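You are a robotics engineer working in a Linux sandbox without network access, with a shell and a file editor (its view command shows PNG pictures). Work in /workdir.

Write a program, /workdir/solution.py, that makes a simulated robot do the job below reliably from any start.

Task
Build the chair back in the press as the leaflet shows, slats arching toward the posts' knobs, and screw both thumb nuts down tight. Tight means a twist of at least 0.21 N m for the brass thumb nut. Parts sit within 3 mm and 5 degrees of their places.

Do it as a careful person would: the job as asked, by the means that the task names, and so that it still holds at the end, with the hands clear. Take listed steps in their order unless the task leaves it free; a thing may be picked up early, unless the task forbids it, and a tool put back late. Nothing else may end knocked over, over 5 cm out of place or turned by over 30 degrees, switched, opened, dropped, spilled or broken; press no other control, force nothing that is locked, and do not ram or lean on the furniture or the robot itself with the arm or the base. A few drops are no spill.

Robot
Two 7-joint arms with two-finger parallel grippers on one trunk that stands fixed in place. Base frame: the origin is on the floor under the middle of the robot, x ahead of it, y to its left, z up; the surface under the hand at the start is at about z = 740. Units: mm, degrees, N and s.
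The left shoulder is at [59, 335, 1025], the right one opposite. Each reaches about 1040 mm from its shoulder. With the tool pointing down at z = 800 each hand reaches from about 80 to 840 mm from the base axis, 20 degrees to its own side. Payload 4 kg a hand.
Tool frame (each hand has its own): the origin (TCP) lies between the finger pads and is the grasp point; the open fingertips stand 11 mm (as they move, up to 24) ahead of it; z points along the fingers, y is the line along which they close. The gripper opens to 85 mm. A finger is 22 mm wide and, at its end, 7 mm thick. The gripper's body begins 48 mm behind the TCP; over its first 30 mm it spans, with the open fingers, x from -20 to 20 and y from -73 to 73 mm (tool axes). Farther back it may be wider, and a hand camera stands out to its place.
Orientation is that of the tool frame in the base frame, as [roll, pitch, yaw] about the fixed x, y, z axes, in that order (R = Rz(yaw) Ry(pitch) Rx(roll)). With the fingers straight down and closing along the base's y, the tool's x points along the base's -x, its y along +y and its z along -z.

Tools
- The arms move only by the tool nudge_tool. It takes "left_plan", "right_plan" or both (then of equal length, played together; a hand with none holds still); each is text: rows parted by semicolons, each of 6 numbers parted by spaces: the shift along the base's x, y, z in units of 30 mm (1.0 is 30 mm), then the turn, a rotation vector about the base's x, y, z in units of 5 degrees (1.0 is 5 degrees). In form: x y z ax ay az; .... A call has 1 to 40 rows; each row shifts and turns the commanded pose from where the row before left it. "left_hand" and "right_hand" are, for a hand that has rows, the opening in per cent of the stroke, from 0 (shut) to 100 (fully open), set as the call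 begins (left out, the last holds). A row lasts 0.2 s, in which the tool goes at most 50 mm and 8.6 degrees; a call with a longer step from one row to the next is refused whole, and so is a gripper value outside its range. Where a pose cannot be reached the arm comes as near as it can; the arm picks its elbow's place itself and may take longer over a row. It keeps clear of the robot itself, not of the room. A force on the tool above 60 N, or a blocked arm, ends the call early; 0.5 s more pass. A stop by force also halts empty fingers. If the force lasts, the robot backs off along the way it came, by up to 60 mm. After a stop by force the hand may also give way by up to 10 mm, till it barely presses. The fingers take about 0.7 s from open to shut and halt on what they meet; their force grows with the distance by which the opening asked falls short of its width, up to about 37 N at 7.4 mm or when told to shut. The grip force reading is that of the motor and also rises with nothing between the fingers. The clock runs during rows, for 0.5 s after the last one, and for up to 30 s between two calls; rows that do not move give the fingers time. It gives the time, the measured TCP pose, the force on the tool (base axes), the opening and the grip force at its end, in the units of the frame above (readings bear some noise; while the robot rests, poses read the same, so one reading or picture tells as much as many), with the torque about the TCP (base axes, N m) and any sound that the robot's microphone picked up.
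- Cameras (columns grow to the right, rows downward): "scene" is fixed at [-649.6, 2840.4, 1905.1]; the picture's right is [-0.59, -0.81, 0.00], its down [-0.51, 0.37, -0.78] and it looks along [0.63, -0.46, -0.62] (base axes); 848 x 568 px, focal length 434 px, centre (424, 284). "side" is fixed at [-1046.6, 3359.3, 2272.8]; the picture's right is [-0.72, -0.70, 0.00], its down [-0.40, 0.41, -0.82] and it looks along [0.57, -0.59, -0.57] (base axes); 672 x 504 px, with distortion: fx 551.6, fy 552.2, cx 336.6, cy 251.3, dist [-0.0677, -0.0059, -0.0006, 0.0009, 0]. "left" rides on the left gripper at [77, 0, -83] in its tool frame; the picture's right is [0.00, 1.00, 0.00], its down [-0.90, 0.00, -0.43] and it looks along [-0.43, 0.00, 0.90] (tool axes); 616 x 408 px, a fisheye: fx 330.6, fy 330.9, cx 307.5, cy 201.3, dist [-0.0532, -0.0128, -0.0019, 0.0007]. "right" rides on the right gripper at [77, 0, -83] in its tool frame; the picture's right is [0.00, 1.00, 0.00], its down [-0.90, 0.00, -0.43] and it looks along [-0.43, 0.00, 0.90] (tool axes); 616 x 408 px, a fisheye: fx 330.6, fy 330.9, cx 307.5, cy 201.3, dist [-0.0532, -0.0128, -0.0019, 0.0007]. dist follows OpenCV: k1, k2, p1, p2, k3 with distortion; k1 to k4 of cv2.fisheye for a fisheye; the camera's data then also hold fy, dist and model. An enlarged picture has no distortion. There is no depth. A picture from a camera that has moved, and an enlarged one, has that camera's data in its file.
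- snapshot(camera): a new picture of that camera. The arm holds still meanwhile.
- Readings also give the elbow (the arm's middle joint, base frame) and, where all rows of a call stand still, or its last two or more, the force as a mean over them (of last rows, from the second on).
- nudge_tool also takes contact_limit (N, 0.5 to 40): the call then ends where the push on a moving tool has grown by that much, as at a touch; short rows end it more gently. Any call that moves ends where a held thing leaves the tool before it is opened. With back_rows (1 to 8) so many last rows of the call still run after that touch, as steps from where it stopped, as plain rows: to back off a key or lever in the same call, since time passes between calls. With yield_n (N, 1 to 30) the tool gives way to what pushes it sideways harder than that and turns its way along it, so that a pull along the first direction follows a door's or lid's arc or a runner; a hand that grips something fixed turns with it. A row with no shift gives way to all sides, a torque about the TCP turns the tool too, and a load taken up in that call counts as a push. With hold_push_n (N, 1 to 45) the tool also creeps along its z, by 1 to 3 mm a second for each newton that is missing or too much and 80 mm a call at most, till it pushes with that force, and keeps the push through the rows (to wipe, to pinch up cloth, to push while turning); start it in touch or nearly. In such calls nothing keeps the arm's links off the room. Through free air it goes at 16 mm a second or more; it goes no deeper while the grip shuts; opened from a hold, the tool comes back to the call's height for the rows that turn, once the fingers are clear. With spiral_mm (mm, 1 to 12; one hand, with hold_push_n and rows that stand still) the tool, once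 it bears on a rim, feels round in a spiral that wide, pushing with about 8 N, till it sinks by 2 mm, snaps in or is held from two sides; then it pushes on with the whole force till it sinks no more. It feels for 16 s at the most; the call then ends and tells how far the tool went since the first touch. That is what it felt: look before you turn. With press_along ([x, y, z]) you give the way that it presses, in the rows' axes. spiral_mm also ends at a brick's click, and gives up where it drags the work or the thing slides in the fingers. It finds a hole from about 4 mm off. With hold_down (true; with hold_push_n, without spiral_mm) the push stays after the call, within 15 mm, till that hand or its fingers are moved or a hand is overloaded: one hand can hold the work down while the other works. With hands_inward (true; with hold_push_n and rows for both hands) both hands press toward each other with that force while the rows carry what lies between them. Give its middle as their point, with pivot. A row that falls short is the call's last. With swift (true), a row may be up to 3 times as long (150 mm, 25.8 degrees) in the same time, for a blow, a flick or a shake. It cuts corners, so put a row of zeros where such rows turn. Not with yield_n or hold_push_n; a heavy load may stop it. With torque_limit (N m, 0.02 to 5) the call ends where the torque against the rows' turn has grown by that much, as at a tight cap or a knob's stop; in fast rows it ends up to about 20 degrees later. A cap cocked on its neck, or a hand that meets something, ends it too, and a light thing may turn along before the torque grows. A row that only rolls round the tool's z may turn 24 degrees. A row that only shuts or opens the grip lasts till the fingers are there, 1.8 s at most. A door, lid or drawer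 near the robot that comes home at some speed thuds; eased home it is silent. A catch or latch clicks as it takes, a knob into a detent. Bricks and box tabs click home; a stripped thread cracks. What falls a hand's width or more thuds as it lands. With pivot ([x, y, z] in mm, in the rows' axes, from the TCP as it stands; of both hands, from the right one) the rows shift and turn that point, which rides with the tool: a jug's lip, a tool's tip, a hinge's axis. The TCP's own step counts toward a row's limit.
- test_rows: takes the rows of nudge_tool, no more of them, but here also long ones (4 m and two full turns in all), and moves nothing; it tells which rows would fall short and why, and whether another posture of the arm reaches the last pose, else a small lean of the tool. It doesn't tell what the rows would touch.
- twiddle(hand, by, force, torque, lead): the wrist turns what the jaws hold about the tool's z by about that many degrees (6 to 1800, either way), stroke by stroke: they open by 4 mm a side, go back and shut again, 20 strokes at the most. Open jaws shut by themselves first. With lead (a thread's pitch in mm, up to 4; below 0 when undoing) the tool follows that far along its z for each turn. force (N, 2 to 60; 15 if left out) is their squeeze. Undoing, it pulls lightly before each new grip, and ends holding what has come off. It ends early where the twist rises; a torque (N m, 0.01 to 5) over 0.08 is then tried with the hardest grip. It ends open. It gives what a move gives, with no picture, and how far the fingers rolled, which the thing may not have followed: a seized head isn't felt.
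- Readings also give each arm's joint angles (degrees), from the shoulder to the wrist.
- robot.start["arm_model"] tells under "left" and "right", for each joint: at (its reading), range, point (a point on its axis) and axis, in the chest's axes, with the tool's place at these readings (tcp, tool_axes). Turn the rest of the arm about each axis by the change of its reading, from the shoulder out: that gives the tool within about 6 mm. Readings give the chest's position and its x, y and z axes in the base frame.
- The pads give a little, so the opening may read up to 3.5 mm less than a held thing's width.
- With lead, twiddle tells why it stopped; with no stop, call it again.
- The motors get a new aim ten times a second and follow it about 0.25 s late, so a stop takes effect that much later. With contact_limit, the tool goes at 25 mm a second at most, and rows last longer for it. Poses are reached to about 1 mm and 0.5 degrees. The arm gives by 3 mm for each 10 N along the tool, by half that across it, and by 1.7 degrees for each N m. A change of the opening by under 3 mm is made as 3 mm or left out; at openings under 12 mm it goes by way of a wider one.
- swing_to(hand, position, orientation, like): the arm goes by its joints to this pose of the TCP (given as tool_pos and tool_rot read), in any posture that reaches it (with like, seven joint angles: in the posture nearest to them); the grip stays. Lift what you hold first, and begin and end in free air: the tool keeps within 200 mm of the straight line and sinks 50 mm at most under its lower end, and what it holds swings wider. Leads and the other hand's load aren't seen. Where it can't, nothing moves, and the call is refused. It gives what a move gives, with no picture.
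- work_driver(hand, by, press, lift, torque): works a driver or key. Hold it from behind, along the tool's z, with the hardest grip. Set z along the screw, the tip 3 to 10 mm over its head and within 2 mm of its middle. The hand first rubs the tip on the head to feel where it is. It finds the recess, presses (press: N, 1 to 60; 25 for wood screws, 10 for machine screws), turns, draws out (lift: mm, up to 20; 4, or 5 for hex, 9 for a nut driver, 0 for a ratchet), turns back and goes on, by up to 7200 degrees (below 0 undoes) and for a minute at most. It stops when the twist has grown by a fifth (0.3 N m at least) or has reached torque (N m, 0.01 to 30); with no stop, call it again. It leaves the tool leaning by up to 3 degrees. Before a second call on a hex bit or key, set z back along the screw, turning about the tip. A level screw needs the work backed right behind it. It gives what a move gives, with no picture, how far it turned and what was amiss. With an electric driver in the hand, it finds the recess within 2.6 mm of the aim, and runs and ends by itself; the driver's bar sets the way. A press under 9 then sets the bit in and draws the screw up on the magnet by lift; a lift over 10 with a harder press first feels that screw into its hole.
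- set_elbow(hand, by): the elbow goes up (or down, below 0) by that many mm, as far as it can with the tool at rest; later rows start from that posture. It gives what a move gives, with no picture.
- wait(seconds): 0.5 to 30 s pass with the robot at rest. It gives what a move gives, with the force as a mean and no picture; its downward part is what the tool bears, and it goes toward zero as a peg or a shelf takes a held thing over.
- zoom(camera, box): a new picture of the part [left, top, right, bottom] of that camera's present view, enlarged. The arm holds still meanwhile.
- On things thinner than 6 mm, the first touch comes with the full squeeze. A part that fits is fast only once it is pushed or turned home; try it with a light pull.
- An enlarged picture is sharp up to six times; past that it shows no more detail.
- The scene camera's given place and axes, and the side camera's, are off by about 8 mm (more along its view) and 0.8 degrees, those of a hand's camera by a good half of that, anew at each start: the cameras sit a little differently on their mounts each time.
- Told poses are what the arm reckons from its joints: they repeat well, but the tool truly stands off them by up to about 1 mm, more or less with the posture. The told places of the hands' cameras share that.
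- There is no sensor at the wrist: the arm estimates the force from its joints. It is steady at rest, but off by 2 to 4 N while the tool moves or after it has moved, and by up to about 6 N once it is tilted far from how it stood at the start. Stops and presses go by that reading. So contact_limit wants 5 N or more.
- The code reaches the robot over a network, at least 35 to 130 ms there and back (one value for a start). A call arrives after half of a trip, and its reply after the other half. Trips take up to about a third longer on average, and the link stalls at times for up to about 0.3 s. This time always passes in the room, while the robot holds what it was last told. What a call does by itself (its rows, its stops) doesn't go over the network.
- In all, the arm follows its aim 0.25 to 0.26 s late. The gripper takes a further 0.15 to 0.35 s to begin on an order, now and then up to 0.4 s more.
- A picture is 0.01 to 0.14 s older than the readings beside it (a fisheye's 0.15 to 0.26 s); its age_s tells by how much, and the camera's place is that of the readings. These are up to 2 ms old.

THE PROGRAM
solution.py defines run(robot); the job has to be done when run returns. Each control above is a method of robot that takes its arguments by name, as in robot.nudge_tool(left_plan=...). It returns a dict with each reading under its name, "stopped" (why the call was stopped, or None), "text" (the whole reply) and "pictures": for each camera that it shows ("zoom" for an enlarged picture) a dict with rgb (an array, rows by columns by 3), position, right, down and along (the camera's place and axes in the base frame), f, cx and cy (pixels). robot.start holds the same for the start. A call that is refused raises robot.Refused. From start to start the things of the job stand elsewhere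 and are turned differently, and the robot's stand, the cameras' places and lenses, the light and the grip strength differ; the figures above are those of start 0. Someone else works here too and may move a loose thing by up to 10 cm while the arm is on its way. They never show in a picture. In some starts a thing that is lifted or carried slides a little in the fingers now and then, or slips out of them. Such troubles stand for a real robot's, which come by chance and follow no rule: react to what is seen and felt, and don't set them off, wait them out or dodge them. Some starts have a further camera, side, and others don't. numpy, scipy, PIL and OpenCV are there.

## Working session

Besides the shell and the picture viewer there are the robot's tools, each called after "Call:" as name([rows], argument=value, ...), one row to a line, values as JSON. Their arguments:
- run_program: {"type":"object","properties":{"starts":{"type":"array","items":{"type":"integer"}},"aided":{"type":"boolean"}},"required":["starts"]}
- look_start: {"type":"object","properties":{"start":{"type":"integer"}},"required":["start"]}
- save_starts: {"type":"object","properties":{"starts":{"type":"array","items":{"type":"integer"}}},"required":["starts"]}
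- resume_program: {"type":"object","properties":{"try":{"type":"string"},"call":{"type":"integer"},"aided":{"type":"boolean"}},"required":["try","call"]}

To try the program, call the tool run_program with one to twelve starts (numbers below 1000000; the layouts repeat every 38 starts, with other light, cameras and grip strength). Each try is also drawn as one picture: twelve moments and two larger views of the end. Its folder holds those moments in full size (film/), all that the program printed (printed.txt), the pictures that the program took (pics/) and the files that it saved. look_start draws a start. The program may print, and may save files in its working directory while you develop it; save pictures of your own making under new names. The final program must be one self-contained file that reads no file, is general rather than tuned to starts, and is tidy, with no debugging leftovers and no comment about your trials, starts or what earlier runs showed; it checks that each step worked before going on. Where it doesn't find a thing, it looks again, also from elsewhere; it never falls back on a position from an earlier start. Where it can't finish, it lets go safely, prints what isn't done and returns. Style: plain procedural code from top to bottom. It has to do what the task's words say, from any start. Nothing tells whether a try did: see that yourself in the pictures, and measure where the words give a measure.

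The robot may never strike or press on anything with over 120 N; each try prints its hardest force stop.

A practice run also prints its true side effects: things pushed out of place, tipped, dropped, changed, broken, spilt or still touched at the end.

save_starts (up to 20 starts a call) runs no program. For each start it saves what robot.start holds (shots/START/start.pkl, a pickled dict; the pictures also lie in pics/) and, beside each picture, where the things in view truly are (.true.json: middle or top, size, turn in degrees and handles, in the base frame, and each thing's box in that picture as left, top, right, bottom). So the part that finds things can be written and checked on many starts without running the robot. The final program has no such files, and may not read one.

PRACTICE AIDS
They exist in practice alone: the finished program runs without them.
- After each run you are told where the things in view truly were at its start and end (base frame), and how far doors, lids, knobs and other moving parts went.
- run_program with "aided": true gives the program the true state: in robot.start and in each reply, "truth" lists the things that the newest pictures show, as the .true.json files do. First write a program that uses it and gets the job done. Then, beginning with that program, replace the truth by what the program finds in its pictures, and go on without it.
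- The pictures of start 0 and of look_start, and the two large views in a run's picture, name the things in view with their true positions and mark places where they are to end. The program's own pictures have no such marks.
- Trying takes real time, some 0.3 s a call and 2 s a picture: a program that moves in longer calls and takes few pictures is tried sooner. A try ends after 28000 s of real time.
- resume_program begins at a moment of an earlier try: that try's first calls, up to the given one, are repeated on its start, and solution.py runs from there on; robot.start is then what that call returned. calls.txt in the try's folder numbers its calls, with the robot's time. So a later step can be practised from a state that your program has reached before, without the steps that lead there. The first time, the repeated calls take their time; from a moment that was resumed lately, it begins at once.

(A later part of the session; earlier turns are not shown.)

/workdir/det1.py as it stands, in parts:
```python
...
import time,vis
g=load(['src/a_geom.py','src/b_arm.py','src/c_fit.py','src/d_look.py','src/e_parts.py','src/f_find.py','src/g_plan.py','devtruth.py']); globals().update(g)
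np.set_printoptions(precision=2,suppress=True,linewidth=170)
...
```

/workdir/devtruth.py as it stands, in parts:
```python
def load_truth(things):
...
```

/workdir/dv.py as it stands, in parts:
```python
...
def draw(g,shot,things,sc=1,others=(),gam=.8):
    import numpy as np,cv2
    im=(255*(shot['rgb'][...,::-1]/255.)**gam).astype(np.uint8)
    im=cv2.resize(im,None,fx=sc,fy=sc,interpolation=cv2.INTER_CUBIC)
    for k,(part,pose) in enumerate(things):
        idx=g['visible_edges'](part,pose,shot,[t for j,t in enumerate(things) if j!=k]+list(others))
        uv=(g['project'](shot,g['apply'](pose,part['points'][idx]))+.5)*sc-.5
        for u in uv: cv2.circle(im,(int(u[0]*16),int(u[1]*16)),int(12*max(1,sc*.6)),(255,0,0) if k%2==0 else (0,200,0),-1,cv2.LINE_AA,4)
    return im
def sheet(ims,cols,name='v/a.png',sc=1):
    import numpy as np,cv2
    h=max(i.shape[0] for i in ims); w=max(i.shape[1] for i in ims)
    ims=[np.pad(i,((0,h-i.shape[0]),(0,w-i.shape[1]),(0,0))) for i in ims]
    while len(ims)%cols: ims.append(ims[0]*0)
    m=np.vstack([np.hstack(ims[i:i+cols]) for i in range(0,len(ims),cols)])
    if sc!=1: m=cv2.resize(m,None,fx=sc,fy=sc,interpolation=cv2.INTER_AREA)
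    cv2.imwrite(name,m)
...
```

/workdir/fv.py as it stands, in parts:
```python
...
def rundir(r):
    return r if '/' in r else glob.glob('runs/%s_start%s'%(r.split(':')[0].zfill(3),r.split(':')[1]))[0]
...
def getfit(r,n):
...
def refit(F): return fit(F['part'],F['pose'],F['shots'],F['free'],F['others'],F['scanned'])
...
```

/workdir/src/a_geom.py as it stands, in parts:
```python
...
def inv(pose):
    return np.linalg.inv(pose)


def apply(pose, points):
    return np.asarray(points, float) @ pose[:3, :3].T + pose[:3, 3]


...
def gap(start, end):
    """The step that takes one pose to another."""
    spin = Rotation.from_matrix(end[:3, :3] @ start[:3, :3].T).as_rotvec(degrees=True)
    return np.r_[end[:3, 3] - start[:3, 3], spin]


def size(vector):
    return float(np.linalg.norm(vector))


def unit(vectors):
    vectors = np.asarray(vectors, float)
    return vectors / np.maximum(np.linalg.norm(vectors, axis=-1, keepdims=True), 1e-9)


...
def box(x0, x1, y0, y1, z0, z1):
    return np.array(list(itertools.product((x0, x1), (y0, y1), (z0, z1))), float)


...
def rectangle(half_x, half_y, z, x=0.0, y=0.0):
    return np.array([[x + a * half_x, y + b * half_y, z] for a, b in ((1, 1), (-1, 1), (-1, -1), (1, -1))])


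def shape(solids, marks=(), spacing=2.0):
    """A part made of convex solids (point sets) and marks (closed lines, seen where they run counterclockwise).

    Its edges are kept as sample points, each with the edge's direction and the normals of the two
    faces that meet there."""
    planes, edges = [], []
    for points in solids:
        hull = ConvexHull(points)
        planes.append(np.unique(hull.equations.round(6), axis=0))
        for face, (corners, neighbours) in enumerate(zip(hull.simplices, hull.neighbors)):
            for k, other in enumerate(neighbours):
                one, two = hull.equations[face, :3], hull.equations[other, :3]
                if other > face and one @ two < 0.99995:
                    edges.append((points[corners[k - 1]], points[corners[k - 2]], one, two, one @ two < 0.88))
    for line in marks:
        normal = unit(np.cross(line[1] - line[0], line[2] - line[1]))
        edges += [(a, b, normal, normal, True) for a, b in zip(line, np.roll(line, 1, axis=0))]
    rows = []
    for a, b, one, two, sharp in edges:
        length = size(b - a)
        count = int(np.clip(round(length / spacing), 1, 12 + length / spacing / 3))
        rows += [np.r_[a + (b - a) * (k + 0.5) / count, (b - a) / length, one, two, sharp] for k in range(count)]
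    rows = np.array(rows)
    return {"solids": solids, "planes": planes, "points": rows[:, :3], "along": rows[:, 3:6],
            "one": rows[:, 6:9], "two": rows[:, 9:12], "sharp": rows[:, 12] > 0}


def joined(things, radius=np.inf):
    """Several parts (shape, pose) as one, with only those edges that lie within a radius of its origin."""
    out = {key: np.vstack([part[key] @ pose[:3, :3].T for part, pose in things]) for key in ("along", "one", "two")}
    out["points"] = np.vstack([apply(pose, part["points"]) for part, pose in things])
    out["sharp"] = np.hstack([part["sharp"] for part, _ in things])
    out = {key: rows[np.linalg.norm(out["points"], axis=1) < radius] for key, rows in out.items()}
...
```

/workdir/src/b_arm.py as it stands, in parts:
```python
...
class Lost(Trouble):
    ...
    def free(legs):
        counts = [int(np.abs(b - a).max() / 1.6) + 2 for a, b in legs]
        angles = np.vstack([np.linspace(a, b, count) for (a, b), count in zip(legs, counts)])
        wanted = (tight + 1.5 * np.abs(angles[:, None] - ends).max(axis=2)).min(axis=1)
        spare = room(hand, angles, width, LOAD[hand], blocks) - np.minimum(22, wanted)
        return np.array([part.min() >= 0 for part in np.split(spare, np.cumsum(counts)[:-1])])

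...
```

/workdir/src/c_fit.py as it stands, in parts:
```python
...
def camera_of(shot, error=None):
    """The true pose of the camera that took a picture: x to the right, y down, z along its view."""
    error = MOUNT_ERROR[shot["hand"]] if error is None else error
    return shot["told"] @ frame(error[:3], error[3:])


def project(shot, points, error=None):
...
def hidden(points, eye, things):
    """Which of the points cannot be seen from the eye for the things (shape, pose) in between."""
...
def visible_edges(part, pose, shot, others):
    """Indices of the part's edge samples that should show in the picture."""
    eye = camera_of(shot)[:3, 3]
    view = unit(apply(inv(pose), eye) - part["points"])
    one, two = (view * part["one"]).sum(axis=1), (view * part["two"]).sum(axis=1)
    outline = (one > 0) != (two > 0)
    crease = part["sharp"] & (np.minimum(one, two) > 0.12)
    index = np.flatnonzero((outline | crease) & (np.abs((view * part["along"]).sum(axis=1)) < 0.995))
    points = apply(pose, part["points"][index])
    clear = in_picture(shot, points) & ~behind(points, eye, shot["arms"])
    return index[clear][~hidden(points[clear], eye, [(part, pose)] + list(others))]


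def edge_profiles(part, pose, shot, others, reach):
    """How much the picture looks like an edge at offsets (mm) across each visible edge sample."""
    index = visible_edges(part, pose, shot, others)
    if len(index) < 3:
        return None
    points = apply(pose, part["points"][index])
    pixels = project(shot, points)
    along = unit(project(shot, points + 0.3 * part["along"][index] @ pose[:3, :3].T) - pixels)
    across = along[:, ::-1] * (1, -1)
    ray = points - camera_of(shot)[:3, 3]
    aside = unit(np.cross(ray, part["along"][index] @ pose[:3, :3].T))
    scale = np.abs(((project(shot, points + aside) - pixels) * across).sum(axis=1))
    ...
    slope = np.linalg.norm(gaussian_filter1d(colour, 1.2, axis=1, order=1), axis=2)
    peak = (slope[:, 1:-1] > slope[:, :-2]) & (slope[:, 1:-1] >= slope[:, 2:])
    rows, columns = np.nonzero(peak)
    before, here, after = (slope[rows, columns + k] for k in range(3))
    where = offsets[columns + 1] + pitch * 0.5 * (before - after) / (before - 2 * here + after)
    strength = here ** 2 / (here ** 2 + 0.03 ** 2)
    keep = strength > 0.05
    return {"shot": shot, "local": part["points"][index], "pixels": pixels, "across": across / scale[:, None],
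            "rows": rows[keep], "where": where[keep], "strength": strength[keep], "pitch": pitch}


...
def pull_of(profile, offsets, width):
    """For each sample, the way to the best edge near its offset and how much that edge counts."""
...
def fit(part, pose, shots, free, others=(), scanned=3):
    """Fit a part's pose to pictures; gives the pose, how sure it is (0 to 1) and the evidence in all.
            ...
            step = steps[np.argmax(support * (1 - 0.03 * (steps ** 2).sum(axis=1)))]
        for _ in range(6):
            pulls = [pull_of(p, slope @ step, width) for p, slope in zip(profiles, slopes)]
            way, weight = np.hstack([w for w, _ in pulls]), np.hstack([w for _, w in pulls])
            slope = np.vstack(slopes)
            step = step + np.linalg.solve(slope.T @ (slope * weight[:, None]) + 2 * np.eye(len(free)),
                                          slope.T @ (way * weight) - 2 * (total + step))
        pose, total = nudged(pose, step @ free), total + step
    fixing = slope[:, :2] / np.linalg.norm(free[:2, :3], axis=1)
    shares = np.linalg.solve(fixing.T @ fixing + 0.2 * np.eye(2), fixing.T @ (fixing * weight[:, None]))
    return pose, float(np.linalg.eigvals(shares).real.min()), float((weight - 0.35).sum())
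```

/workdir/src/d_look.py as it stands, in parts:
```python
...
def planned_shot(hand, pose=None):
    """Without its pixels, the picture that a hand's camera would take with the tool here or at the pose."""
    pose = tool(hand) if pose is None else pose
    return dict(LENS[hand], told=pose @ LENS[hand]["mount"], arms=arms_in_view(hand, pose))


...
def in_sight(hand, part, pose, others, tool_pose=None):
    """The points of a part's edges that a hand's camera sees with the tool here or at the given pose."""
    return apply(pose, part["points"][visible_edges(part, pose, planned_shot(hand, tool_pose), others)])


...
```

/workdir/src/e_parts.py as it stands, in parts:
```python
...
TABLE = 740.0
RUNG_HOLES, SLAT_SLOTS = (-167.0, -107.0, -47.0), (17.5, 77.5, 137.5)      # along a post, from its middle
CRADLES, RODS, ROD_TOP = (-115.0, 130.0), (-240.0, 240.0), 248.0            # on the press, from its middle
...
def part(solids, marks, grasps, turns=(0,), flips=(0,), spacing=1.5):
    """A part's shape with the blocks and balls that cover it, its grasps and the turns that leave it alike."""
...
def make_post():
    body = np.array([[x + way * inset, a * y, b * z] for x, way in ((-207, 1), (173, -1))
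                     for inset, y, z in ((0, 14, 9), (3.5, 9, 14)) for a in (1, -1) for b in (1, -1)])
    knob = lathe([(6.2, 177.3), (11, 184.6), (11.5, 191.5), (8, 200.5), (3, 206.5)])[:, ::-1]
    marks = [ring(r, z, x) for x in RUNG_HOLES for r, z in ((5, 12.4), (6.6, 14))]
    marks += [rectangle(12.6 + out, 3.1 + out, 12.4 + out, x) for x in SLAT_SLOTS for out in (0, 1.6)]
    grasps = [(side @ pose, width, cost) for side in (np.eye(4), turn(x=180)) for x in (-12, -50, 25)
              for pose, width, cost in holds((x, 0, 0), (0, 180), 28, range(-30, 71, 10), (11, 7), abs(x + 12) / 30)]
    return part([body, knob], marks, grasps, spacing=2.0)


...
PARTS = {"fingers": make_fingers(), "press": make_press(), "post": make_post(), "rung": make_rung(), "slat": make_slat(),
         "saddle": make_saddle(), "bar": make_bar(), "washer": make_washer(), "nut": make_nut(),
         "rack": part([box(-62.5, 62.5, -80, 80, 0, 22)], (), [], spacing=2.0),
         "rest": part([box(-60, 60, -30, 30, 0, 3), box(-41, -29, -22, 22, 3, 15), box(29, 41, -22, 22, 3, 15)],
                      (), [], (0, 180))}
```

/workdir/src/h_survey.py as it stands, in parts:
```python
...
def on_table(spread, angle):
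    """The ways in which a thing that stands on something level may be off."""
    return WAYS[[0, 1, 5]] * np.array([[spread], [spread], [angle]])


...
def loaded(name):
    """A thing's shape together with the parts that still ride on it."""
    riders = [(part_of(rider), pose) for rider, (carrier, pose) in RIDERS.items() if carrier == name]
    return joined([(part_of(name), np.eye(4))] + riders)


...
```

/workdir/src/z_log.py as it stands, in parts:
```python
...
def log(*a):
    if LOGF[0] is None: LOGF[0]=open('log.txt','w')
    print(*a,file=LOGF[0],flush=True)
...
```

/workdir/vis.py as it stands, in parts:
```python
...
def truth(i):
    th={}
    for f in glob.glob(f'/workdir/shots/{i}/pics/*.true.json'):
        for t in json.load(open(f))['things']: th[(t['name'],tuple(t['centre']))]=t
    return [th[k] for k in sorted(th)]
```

View /workdir/v/a.png

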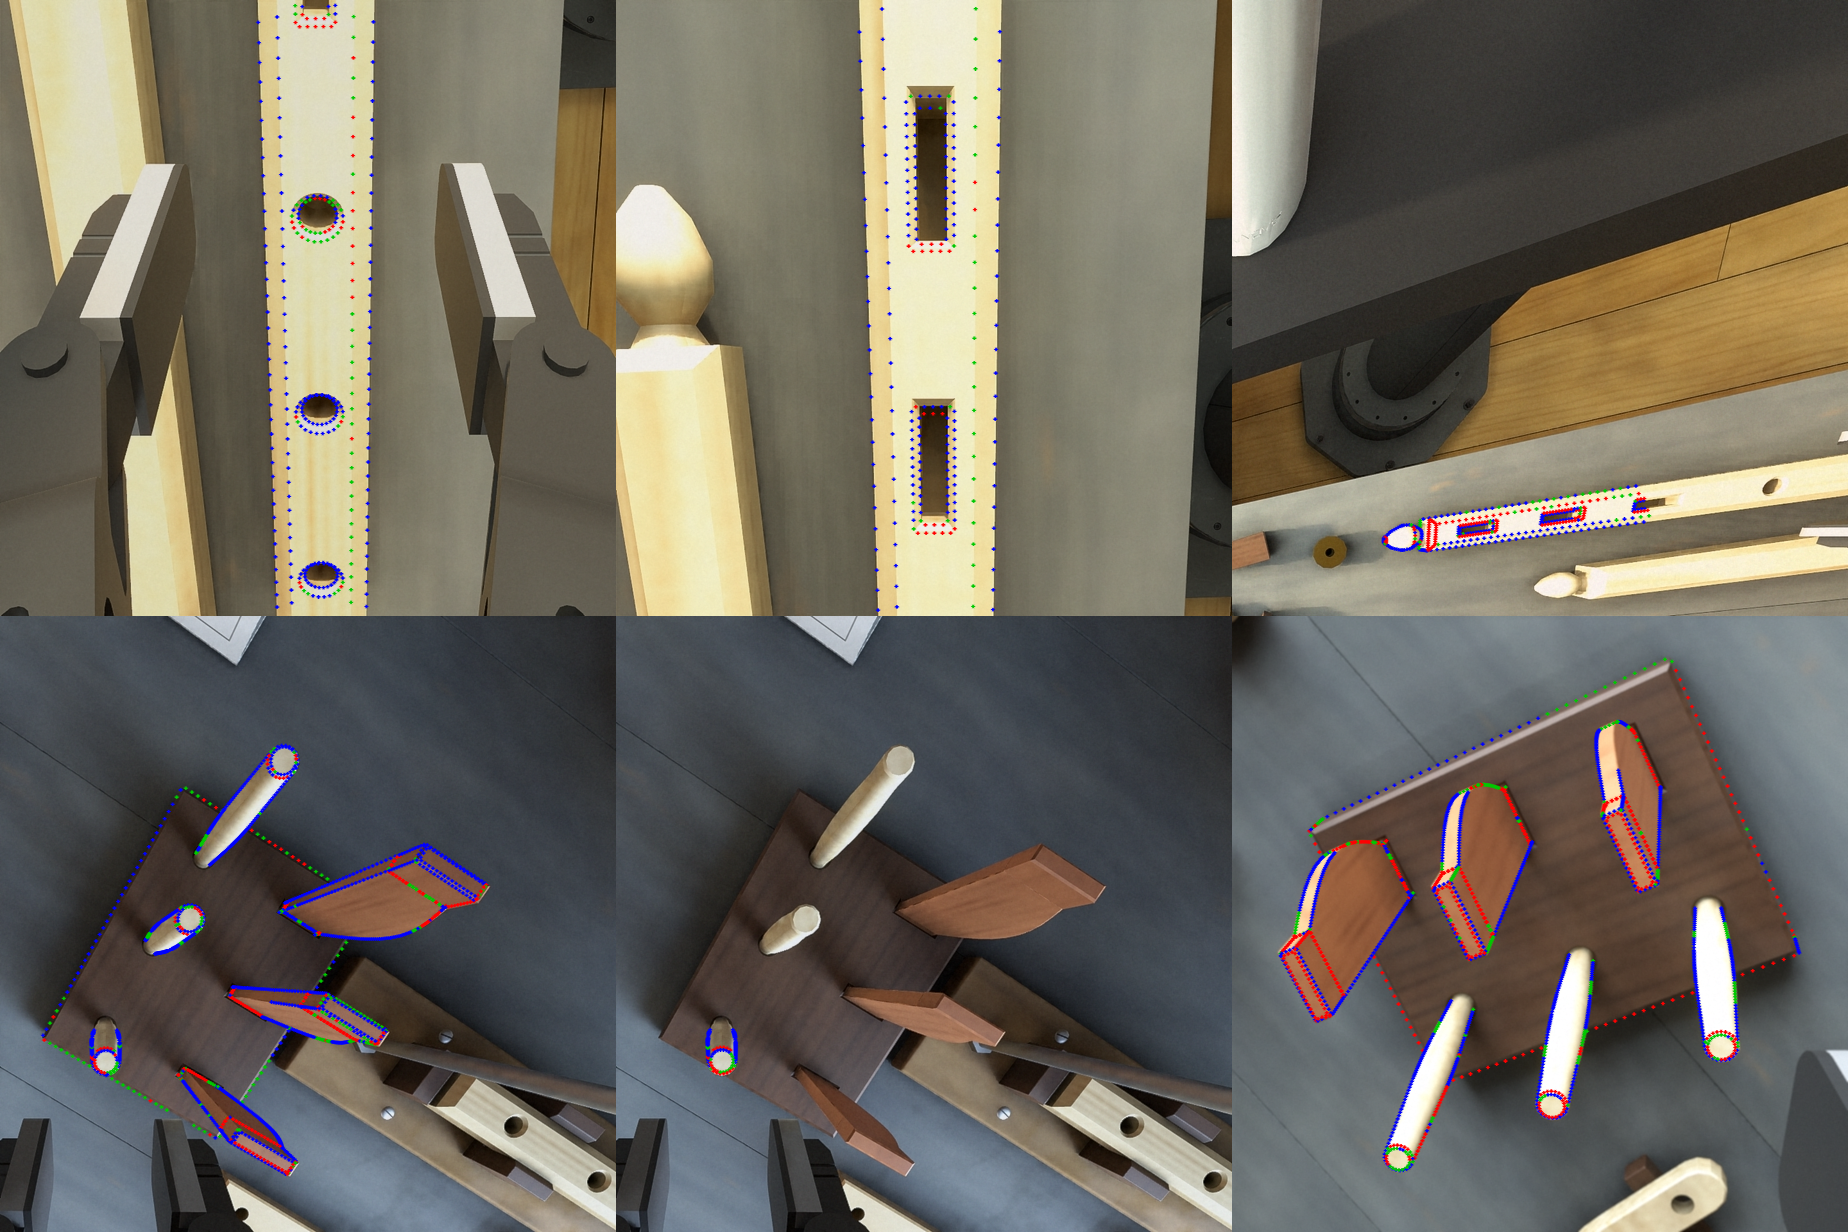

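```bash
cd /workdir && for s in 0 1 5 8; do grep -E 'calibrate|centre_cam' runs/027_start$s/log.txt | cut -c1-200; done; cat > tmp1.py <<'EOF'
from fv import *
import vis
for r in ('27:0','27:1','27:5','27:8'):
    T=load_truth(vis.truth(int(r[3:]))); out=[]
    for l in open(rundir(r)+'/log.txt'):
        w=l.split()
        if w[0].startswith('fit') and w[1] in('still_there',) and w[2]=='post':
            F=getfit(r,w[0][3:]); t=T['post lower']
            for k,s in enumerate(F['shots']):
                p,sure,ev=fit(F['part'],t,[s],on_table(6,1),F['others'])
                print(r,w[0],s['hand'],'%.2f'%sure,gap(t,p)[[0,1,5]],'ray',unit(t[:3,3]-camera_of(s)[:3,3]),s['told'][:3,2])
EOF
python3 tmp1.py
```

```text
  fit1 centre_camera  r sure 0.76 ev 137 moved [-3.2 -2.7 -2.7  0.   0.   0. ] -> (352.0 -126.3 1164.2 y-180.0 t180.0)  [0.1s]
  fit2 centre_camera  rr sure 0.82 ev 153 moved [0.1 0.  0.1 0.  0.  0. ] -> (355.3 -123.6 1167.0 y-180.0 t180.0)  [0.0s]
  fit3 centre_camera  l sure 0.68 ev 118 moved [ 2.4 -3.5  1.7  0.   0.   0. ] -> (417.7 193.5 1150.1 y179.9 t180.0)  [0.1s]
  fit4 centre_camera  ll sure 0.75 ev 137 moved [ 0.2  0.1 -0.   0.   0.   0. ] -> (415.5 197.1 1148.4 y179.9 t180.0)  [0.0s]
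  fit5 calibrate  r sure 0.44 ev 127 moved [-0.3  0.1 -0.1  0.   0.   0. ] -> (604.7 10.1 739.9 y0.0 t0.0)  [0.0s]
  fit6 calibrate  r sure 0.62 ev 211 moved [-1.   0.1 -0.2  0.   0.   0. ] -> (604.0 10.1 739.8 y0.0 t0.0)  [0.0s]
  fit7 calibrate  l sure 0.55 ev 231 moved [-0.7 -0.5  0.1  0.   0.   0. ] -> (604.3 9.5 740.1 y0.0 t0.0)  [0.0s]
  fit8 calibrate  l sure 0.63 ev 247 moved [-0.7 -0.3 -0.2  0.   0.   0. ] -> (604.3 9.7 739.8 y0.0 t0.0)  [0.1s]
 calibrate (603.4 9.4 740.0 y-0.0 t0.0) [ 3.1   4.16 -1.06  0.12 -0.23  0.02] [ 3.32 -2.78  0.21  0.16  0.06  0.05] [0.6s]
  fit1 centre_camera  r sure 0.48 ev 71 moved [-2.1  0.4  0.6  0.   0.   0. ] -> (347.1 -140.2 1157.6 y-180.0 t179.9)  [0.1s]
  fit2 centre_camera  rr sure 0.60 ev 91 moved [0.1 0.1 0.1 0.  0.  0. ] -> (349.3 -140.5 1157.1 y-180.0 t179.9)  [0.0s]
  fit3 centre_camera  l sure 0.35 ev 32 moved [ 1.5 -0.9 -6.7  0.   0.   0. ] -> (440.1 136.6 1124.9 y-179.9 t179.9)  [0.1s]
  fit4 centre_camera  ll sure 0.75 ev 145 moved [ 0.2  0.2 -2.1  0.   0.   0. ] -> (438.8 137.7 1129.5 y-179.9 t179.9)  [0.1s]
  fit5 calibrate  r sure 0.28 ev -15 moved [-1.9 -2.2 -2.8  0.   0.   0. ] -> (800.6 -42.2 737.2 y0.0 t0.0)  [0.0s]
  fit6 calibrate  r sure 0.39 ev 54 moved [-0.7 -3.7 -1.1  0.   0.   0. ] -> (801.8 -43.7 738.9 y0.0 t0.0)  [0.0s]
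  fit7 calibrate  l sure 0.37 ev 43 moved [1.9 1.  0.  0.  0.  0. ] -> (804.4 -39.0 740.0 y0.0 t0.0)  [0.0s]
  fit8 calibrate  l sure 0.41 ev 78 moved [1.8 1.8 0.1 0.  0.  0. ] -> (804.3 -38.2 740.1 y0.0 t0.0)  [0.0s]
 calibrate (802.4 -40.4 740.0 y-0.0 t0.0) [-0.9   1.29  1.55 -0.1   0.44  0.59] [ 1.28  3.17 -9.09  0.51 -0.25  0.15] [0.4s]
  fit1 centre_camera  r sure 0.51 ev 88 moved [-3.7  2.  -2.1  0.   0.   0. ] -> (345.1 -138.5 1192.0 y-179.9 t179.9)  [0.1s]
  fit2 centre_camera  rr sure 0.59 ev 104 moved [0.2 0.3 0.2 0.  0.  0. ] -> (349.0 -140.2 1194.3 y-179.9 t179.9)  [0.0s]
  fit3 centre_camera  l sure 0.62 ev 112 moved [-2.1 -0.1 -4.7  0.   0.   0. ] -> (325.8 551.5 1097.5 y-180.0 t179.9)  [0.0s]
  fit4 centre_camera  ll sure 0.72 ev 138 moved [0.1 0.2 0.1 0.  0.  0. ] -> (328.0 551.8 1102.3 y-180.0 t179.9)  [0.0s]
  fit5 calibrate  r sure 0.38 ev 29 moved [ 2.5 -1.3 -0.   0.   0.   0. ] -> (707.5 -38.8 740.0 y0.0 t0.0)  [0.0s]
  fit6 calibrate  r sure 0.38 ev 18 moved [1.7 0.9 0.7 0.  0.  0. ] -> (706.7 -36.6 740.7 y0.0 t0.0)  [0.0s]
  fit7 calibrate  r sure 0.34 ev 8 moved [0.4 0.2 0.2 0.  0.  0. ] -> (705.4 -37.3 740.2 y0.0 t0.0)  [0.0s]
  fit8 calibrate  l sure 0.37 ev 99 moved [-2.1 -0.8 -0.4  0.   0.   0. ] -> (702.9 -38.3 739.6 y0.0 t0.0)  [0.0s]
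  fit9 calibrate  l sure 0.48 ev 124 moved [-3.3 -4.4 -0.3  0.   0.   0. ] -> (701.7 -41.9 739.7 y0.0 t0.0)  [0.0s]
 calibrate (702.0 -39.7 740.0 y0.1 t0.0) [-1.55  5.23 -0.56  0.75 -0.54 -0.39] [ 0.29  3.46 -3.3  -0.08 -0.27 -0.31] [0.4s]
  fit1 centre_camera  r sure 0.59 ev 103 moved [ 4.6 -3.8 -3.5  0.   0.   0. ] -> (342.4 -170.0 1174.9 y179.9 t180.0)  [0.1s]
  fit2 centre_camera  rr sure 0.74 ev 136 moved [-0.   0.2 -0.1  0.   0.   0. ] -> (337.8 -166.0 1178.3 y179.9 t180.0)  [0.0s]
  fit3 centre_camera  l sure 0.60 ev 99 moved [ 5.9 -3.5 -0.8  0.   0.   0. ] -> (443.7 136.8 1111.4 y180.0 t180.0)  [0.0s]
  fit4 centre_camera  ll sure 0.83 ev 154 moved [0.3 0.2 0.  0.  0.  0. ] -> (438.1 140.5 1112.2 y180.0 t180.0)  [0.0s]
  fit5 calibrate  r sure 0.36 ev 51 moved [0.3 0.2 0.3 0.  0.  0. ] -> (605.3 -92.3 740.3 y0.0 t0.0)  [0.1s]
  fit6 calibrate  r sure 0.53 ev 159 moved [1.3 0.8 0.4 0.  0.  0. ] -> (606.3 -91.7 740.4 y0.0 t0.0)  [0.1s]
  fit7 calibrate  l sure 0.37 ev 38 moved [-2.8  0.5 -1.6  0.   0.   0. ] -> (602.2 -92.0 738.4 y0.0 t0.0)  [0.0s]
  fit8 calibrate  l sure 0.36 ev 83 moved [-1.3 -0.6 -0.4  0.   0.   0. ] -> (603.7 -93.1 739.6 y0.0 t0.0)  [0.0s]
 calibrate (603.5 -90.4 740.0 y-0.0 t0.0) [ 3.58 -1.48 -5.4   0.64  0.02  0.1 ] [ 2.71 -6.07 -3.   -0.46  0.27 -0.08] [0.4s]
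27:0 fit88 left 0.43 [-0.14 -0.49  0.24] ray [ 0.03  0.23 -0.97] [ 0.01  0.27 -0.96]
27:0 fit88 left 0.59 [-0.16 -1.98  0.24] ray [ 0.03  0.22 -0.97] [ 0.01  0.27 -0.96]
27:0 fit88 right 0.44 [ 0.22 -0.17  0.22] ray [ 0.08  0.69 -0.72] [ 0.29 -0.23 -0.93]
27:0 fit117 right 0.39 [-0.27 -1.77  0.2 ] ray [-0.02 -0.29 -0.96] [-0.01 -0.27 -0.96]
27:0 fit117 right 0.69 [-0.23 -0.69  0.2 ] ray [-0.02 -0.29 -0.96] [-0.01 -0.27 -0.96]
27:0 fit117 left 0.42 [ 0.72 -2.01  0.29] ray [-0.03 -0.74 -0.68] [-0.39 -0.22 -0.89]
27:0 fit170 left 0.41 [-0.18 -0.35  0.24] ray [ 0.02  0.23 -0.97] [ 0.01  0.27 -0.96]
27:0 fit170 left 0.57 [-0.15 -1.98  0.25] ray [ 0.02  0.23 -0.97] [ 0.01  0.27 -0.96]
27:0 fit170 right 0.31 [-0.82 -0.22  0.25] ray [ 0.04  0.74 -0.67] [ 0.13  0.62 -0.77]
27:0 fit199 left 0.45 [-0.39 -0.27  0.26] ray [ 0.02  0.23 -0.97] [ 0.01  0.27 -0.96]
27:0 fit199 left 0.61 [-0.43 -1.78  0.26] ray [ 0.02  0.23 -0.97] [ 0.01  0.27 -0.96]
27:0 fit199 right 0.34 [-0.42 -0.72  0.18] ray [-0.    0.74 -0.68] [-0.39  0.44 -0.81]
27:0 fit208 right 0.43 [ 0.03 -1.84  0.22] ray [-0.02 -0.29 -0.96] [-0.01 -0.27 -0.96]
27:0 fit208 right 0.69 [ 0.03 -0.94  0.22] ray [-0.02 -0.29 -0.96] [-0.01 -0.27 -0.96]
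27:0 fit208 left 0.54 [-0.16 -1.49  0.2 ] ray [-0.08 -0.75 -0.66] [-0.4  -0.23 -0.89]
27:5 fit50 right 0.62 [-0.07 -1.59 -0.02] ray [ 0.01  0.05 -1.  ] [-0.    0.08 -1.  ]
27:5 fit50 right 0.66 [-0.12 -0.21 -0.02] ray [ 0.01  0.05 -1.  ] [-0.    0.08 -1.  ]
27:5 fit50 left 0.57 [-0.48 -0.39 -0.  ] ray [ 0.   -0.75 -0.66] [-0.09 -0.51 -0.86]Traceback (most recent call last):
  File "/workdir/tmp1.py", line 7, in <module>
    if w[0].startswith('fit') and w[1] in('still_there',) and w[2]=='post':
       ~^^^
IndexError: list index out of range
```

```bash
cd /workdir && cat > tmp1.py <<'EOF'
from fv import *
import vis
# orthographic strips of the lower post's top face from the close shots
rows=[]
for r,n in (('27:0',88),('27:0',117),('27:5',50),('27:5',54)):
    F=getfit(r,n); pose=F['result'][0]
    for s in F['shots'][:2]:
        xs=np.arange(-130,100,1/7); ys=np.arange(-9,9,1/7)
        G=np.stack(np.meshgrid(xs,ys,[14.0]),-1)[:,:,0]
        uv=project(s,apply(pose,G)).astype(np.float32)
        im=cv2.remap(np.ascontiguousarray(s['rgb'][...,::-1]),uv[...,0],uv[...,1],cv2.INTER_CUBIC)
        for x in (-107-6.6,-107+6.6,-47-6.6,-47+6.6,17.5-14.2,17.5+14.2,77.5-14.2,77.5+14.2): c=int((x+130)*7); im[:30,c]=(0,0,255); im[-30:,c]=(0,0,255)
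        e=apply(inv(pose),camera_of(s)[:3,3]); cv2.putText(im,'eye x %d z %d'%(e[0],e[2]),(5,15),0,.5,(255,0,0),1)
        rows.append(im)
sheet(rows,1)
EOF
python3 tmp1.py
```

```text
(no output)
```

View /workdir/v/a.png

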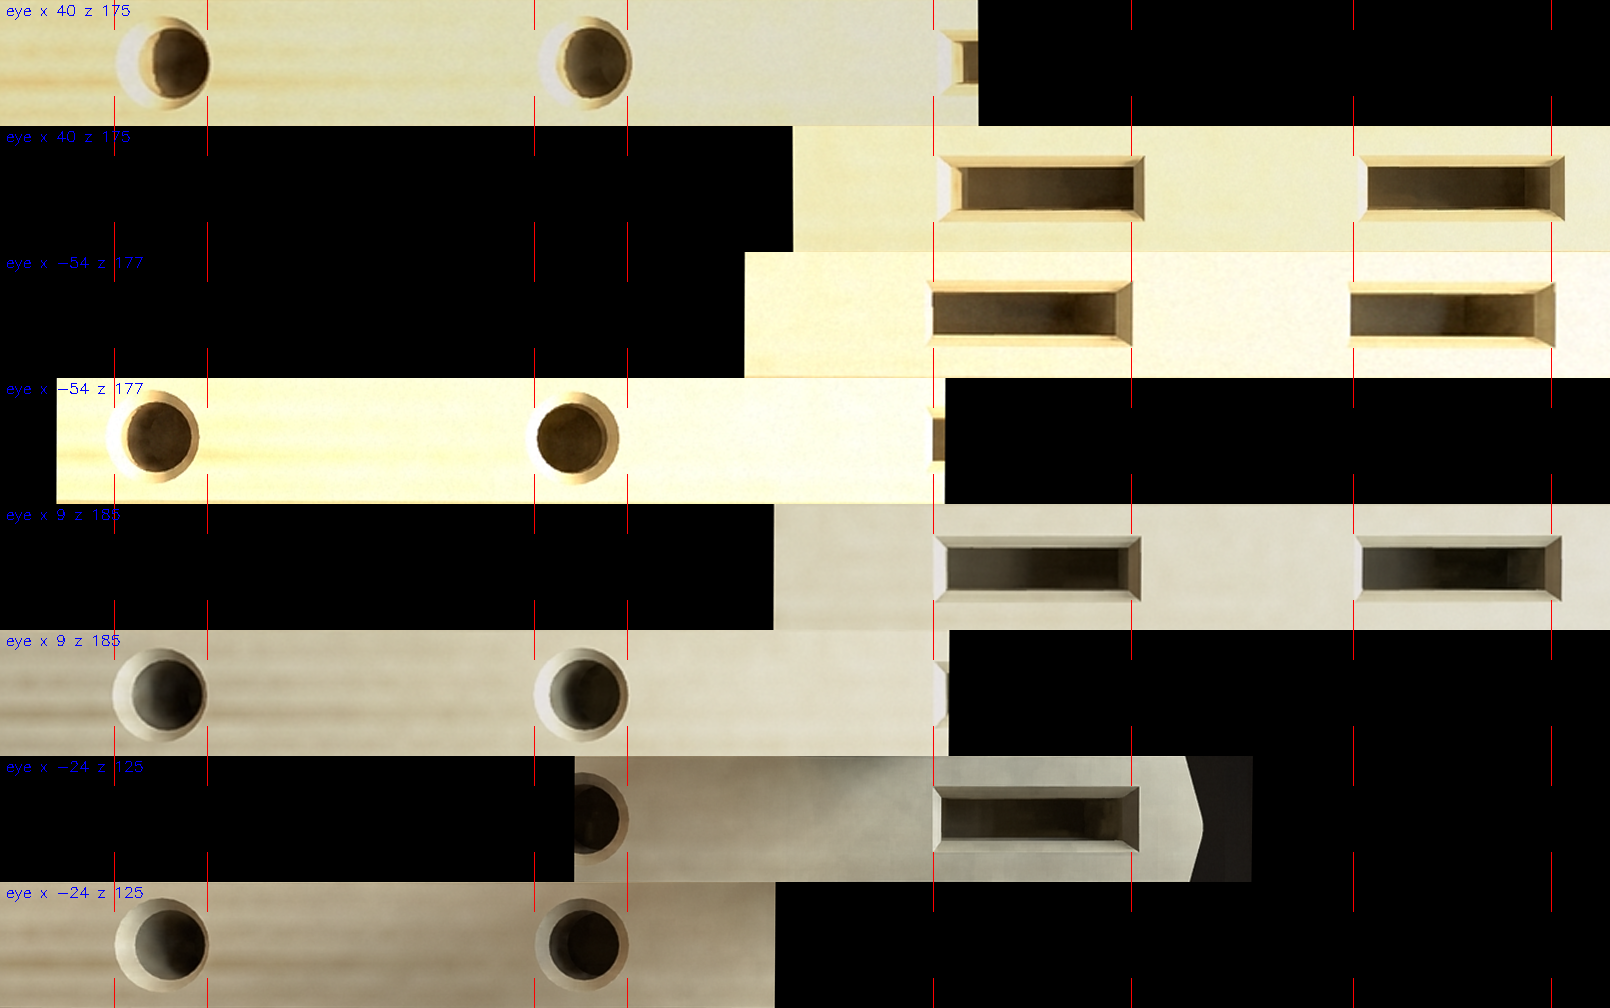

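```bash
cd /workdir && python3 - <<'EOF'
p='src/a_geom.py'; s=open(p).read()
s=s.replace('''    rows = np.array(rows)
    return {''','''    rows = np.array(rows)

    def solid_at(points):
        return np.any([(points @ each[:, :3].T + each[:, 3]).max(axis=1) < 0 for each in planes], axis=0)

    points, one, two = rows[:, :3], 0.3 * rows[:, 6:9], 0.3 * rows[:, 9:12]
    if len(solids) > 1:
        seam = (solid_at(points + one - two) | solid_at(points - one + two)) & ~solid_at(points + one + two)
        rows = rows[~(seam & (np.abs((one * two).sum(axis=1)) < 0.04))]
    return {''')
open(p,'w').write(s)

p='src/e_parts.py'; s=open(p).read()
s=s.replace('(17.5, 77.5, 137.5)','(18.3, 78.3, 138.3)').replace('rectangle(12.6 + out','rectangle(13.1 + out')
s=s.replace('''"rack": part([box(-62.5, 62.5, -80, 80, 0, 22)], (), [], spacing=2.0),''','''"rack": part([np.vstack([box(-62.5, 62.5, -80, 80, 0, 20), rectangle(60.5, 78, 22)])], (), [], spacing=2.0),''')
open(p,'w').write(s)

p='src/c_fit.py'; s=open(p).read()
s=s.replace('''    """Indices of the part's edge samples that should show in the picture."""''','''    """Indices of the part's edge samples that should show in the picture, and how plainly each should."""''')
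s=s.replace('''    return index[clear][~hidden(points[clear], eye, [(part, pose)] + list(others))]''','''    index = index[clear][~hidden(points[clear], eye, [(part, pose)] + list(others))]
    return index, np.select([outline[index], one[index] == two[index]], [1.0, 0.5], 0.15)''')
s=s.replace('''    index = visible_edges(part, pose, shot, others)
''','''    index, plain = visible_edges(part, pose, shot, others)
''')
s=s.replace('''"strength": strength[keep], "pitch": pitch}''','''"strength": strength[keep], "pitch": pitch, "plain": plain}''')
a=s.index('    fixing = slope[:, :2]')
s=s[:a]+'''    found = np.hstack([pull_of(p, slope @ step, 0.5)[1] for p, slope in zip(profiles, slopes)])
    plain = np.hstack([p["plain"] for p in profiles])
    fixing = np.vstack(slopes)[:, :2] / np.linalg.norm(free[:2, :3], axis=1) * np.sqrt(plain)[:, None]
    shares = np.linalg.solve(fixing.T @ fixing + 2 * np.eye(2), fixing.T @ (fixing * found[:, None]) + np.eye(2))
    return pose, float(np.linalg.eigvals(shares).real.min()), float((found - 0.35) @ plain)
'''
open(p,'w').write(s)
p='src/d_look.py'; s=open(p).read()
s=s.replace('planned_shot(hand, tool_pose), others)])','planned_shot(hand, tool_pose), others)[0]])')
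open(p,'w').write(s)
p='dv.py'; s=open(p).read()
s=s.replace("+list(others))\n","+list(others))[0]\n")
open(p,'w').write(s)
EOF
cat > rf.py <<'EOF'
from fv import *
import vis,re
# refit logged fits with the present code; label by truth
def lines(r):
    for l in open(rundir(r)+'/log.txt'):
        w=l.split()
        if w and w[0].startswith('fit'): yield int(w[0][3:]),w[1],w[2],l
res={}
for r in sys.argv[1:]:
    T=load_truth(vis.truth(int(r.split(':')[1])%38)); cnt={}
    for n,fn,kind,l in lines(r):
        if fn not in('recognise','still_there'): continue
        cnt[kind]=cnt.get(kind,0)+1
        if cnt[kind]>24: continue
        F=getfit(r,n); F['part']=loaded(kind if kind in('rack','rest','bar') else kind+' 0')
        p,sure,ev=refit(F)
        best=min((size(gap(t@a,p)[:3])+(0 if kind in('nut','rung','washer') else size(gap(t@a,p)[3:])) for k,t in T.items() if k.startswith(kind) for a in PARTS[kind]['alike']))
        res.setdefault((kind,fn,best<6),[]).append('%.2f/%d'%(sure,ev))
for k in sorted(res): print(k,' '.join(sorted(res[k],reverse=not k[2])[:16]))
EOF
python3 rf.py 27:0 27:1 27:5 27:8
```

```text
('bar', 'recognise', False) 0.35/1 0.25/42 0.25/27 0.24/21 0.17/-43 0.14/5 0.12/-19
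('bar', 'recognise', True) 0.51/46 0.55/70 0.56/67 0.60/109 0.60/78 0.73/140
('nut', 'recognise', False) 0.34/4 0.34/2 0.32/0 0.28/-2 0.26/2 0.26/-6 0.26/-5 0.26/-4 0.25/-13 0.24/-5 0.23/-5 0.23/-12 0.21/-14 0.21/-11 0.19/-7 0.19/-23
('nut', 'recognise', True) 0.58/49 0.59/41 0.59/45 0.60/43 0.61/45 0.62/47 0.62/50 0.63/44 0.63/47 0.64/45 0.64/49 0.65/49 0.67/53 0.69/55 0.69/62 0.87/60
('post', 'recognise', False) 0.66/129 0.66/125 0.64/115 0.60/143 0.56/145 0.56/111 0.51/91 0.50/102 0.48/109 0.46/77 0.45/82 0.45/108 0.43/70 0.41/95 0.37/94 0.37/85
('post', 'recognise', True) 0.37/82 0.46/115 0.50/129 0.51/134 0.55/192 0.58/104 0.58/113 0.64/135 0.69/151 0.70/144 0.70/211
('post', 'still_there', True) 0.67/214 0.74/272
('rack', 'recognise', False) 0.34/31 0.32/-9 0.29/-50 0.29/-43 0.29/-34 0.28/-47 0.25/-78 0.24/-80 0.23/-108 0.22/-74 0.22/-44 0.22/-102 0.20/-116 0.18/-153 0.17/-92 0.17/-175
('rack', 'recognise', True) 0.54/394 0.56/350 0.57/384 0.59/410 0.62/315 0.63/409 0.63/434 0.63/439 0.63/515 0.66/339 0.67/336 0.68/475 0.68/478 0.69/398 0.69/469 0.70/469
('rack', 'still_there', True) 0.74/400 0.83/495
('rest', 'recognise', False) 0.21/-52 0.17/-39 0.17/-33 0.16/-47 0.16/-39 0.13/-35
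('rest', 'recognise', True) 0.52/88 0.55/145 0.56/106 0.57/114 0.57/120 0.58/113 0.58/123 0.58/148 0.58/150 0.59/128 0.59/130 0.60/111 0.60/118 0.61/123 0.61/125 0.61/130
('rung', 'still_there', True) 0.56/72 0.60/52
('saddle', 'recognise', False) 0.50/46 0.49/53 0.47/51 0.39/23 0.39/23 0.33/0 0.29/18 0.25/36 0.12/-2
('saddle', 'recognise', True) 0.63/48 0.65/44 0.68/53 0.72/53 0.75/60 0.76/65
```

```bash
cd /workdir && cat > tmp1.py <<'EOF'
from fv import *
import vis,re
def lines(r):
    for l in open(rundir(r)+'/log.txt'):
        w=l.split()
        if w and w[0].startswith('fit'): yield int(w[0][3:]),w[1],w[2],l
for r in ('27:0','27:1','27:5','27:8'):
    T=load_truth(vis.truth(int(r.split(':')[1])%38)); row=[];c=0
    for n,fn,kind,l in lines(r):
        if fn!='recognise' or kind!='post': continue
        c+=1
        if c>32: break
        F=getfit(r,n); F['part']=loaded('post 0'); p,sure,ev=refit(F)
        best=min((size(gap(t,p)[:3])+size(gap(t,p)[3:])) for k,t in T.items() if k.startswith(kind))
        row.append('%s%.2f/%d'%('*' if best<6 else ' ',sure,ev))
        if len(row)==4: print(r,n-3,'  '.join(row)); row=[]
EOF
python3 tmp1.py
```

```text
27:0 12  0.21/-54   0.18/-3   0.21/-56   0.37/4
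27:0 16  0.17/-59   0.34/0   0.16/-63   0.36/2
27:0 30  0.30/51  *0.58/113   0.20/19   0.45/82
27:0 34  0.09/-64   0.16/-2   0.15/-52   0.24/5
27:0 38  0.16/39   0.11/72   0.10/28   0.19/71
27:0 49  0.21/23   0.16/51   0.13/11   0.28/55
27:0 59  0.20/-23   0.18/7   0.07/-48   0.07/-3
27:0 68  0.21/27   0.53/87   0.15/19   0.39/77
27:1 14  0.08/-101   0.17/-37   0.10/-93   0.17/-36
27:1 27 *0.55/192   0.56/145   0.21/66   0.31/103
27:1 31  0.22/46   0.48/109   0.33/81  *0.70/144
27:1 35  0.15/21   0.16/75   0.08/17   0.15/76
27:1 56 *0.37/82   0.37/94   0.25/45   0.37/85
27:1 60  0.24/26   0.27/57   0.14/0   0.13/46
27:1 78 *0.51/144   0.51/129   0.20/52   0.32/94
27:1 82  0.19/36   0.25/69   0.15/22   0.23/62
27:5 13  0.09/-69   0.17/-12   0.05/-85   0.11/-23
27:5 25  0.29/41  *0.58/104   0.19/7   0.43/70
27:5 29  0.21/37   0.36/77  *0.46/115   0.56/111
27:5 44  0.25/57   0.50/102  *0.69/151   0.66/125
27:8 21  0.31/73  *0.64/135   0.19/33   0.41/95
27:8 25 *0.51/134   0.66/129   0.26/53   0.51/91
27:8 50 *0.70/211   0.60/143   0.21/74   0.45/108
27:8 54  0.10/21   0.10/67   0.18/41   0.14/86
27:8 58 *0.50/129   0.64/115   0.27/42   0.46/77
27:8 62  0.09/-6   0.15/49   0.10/17   0.27/69
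27:8 66 *0.43/108   0.43/108   0.26/48   0.43/86
```

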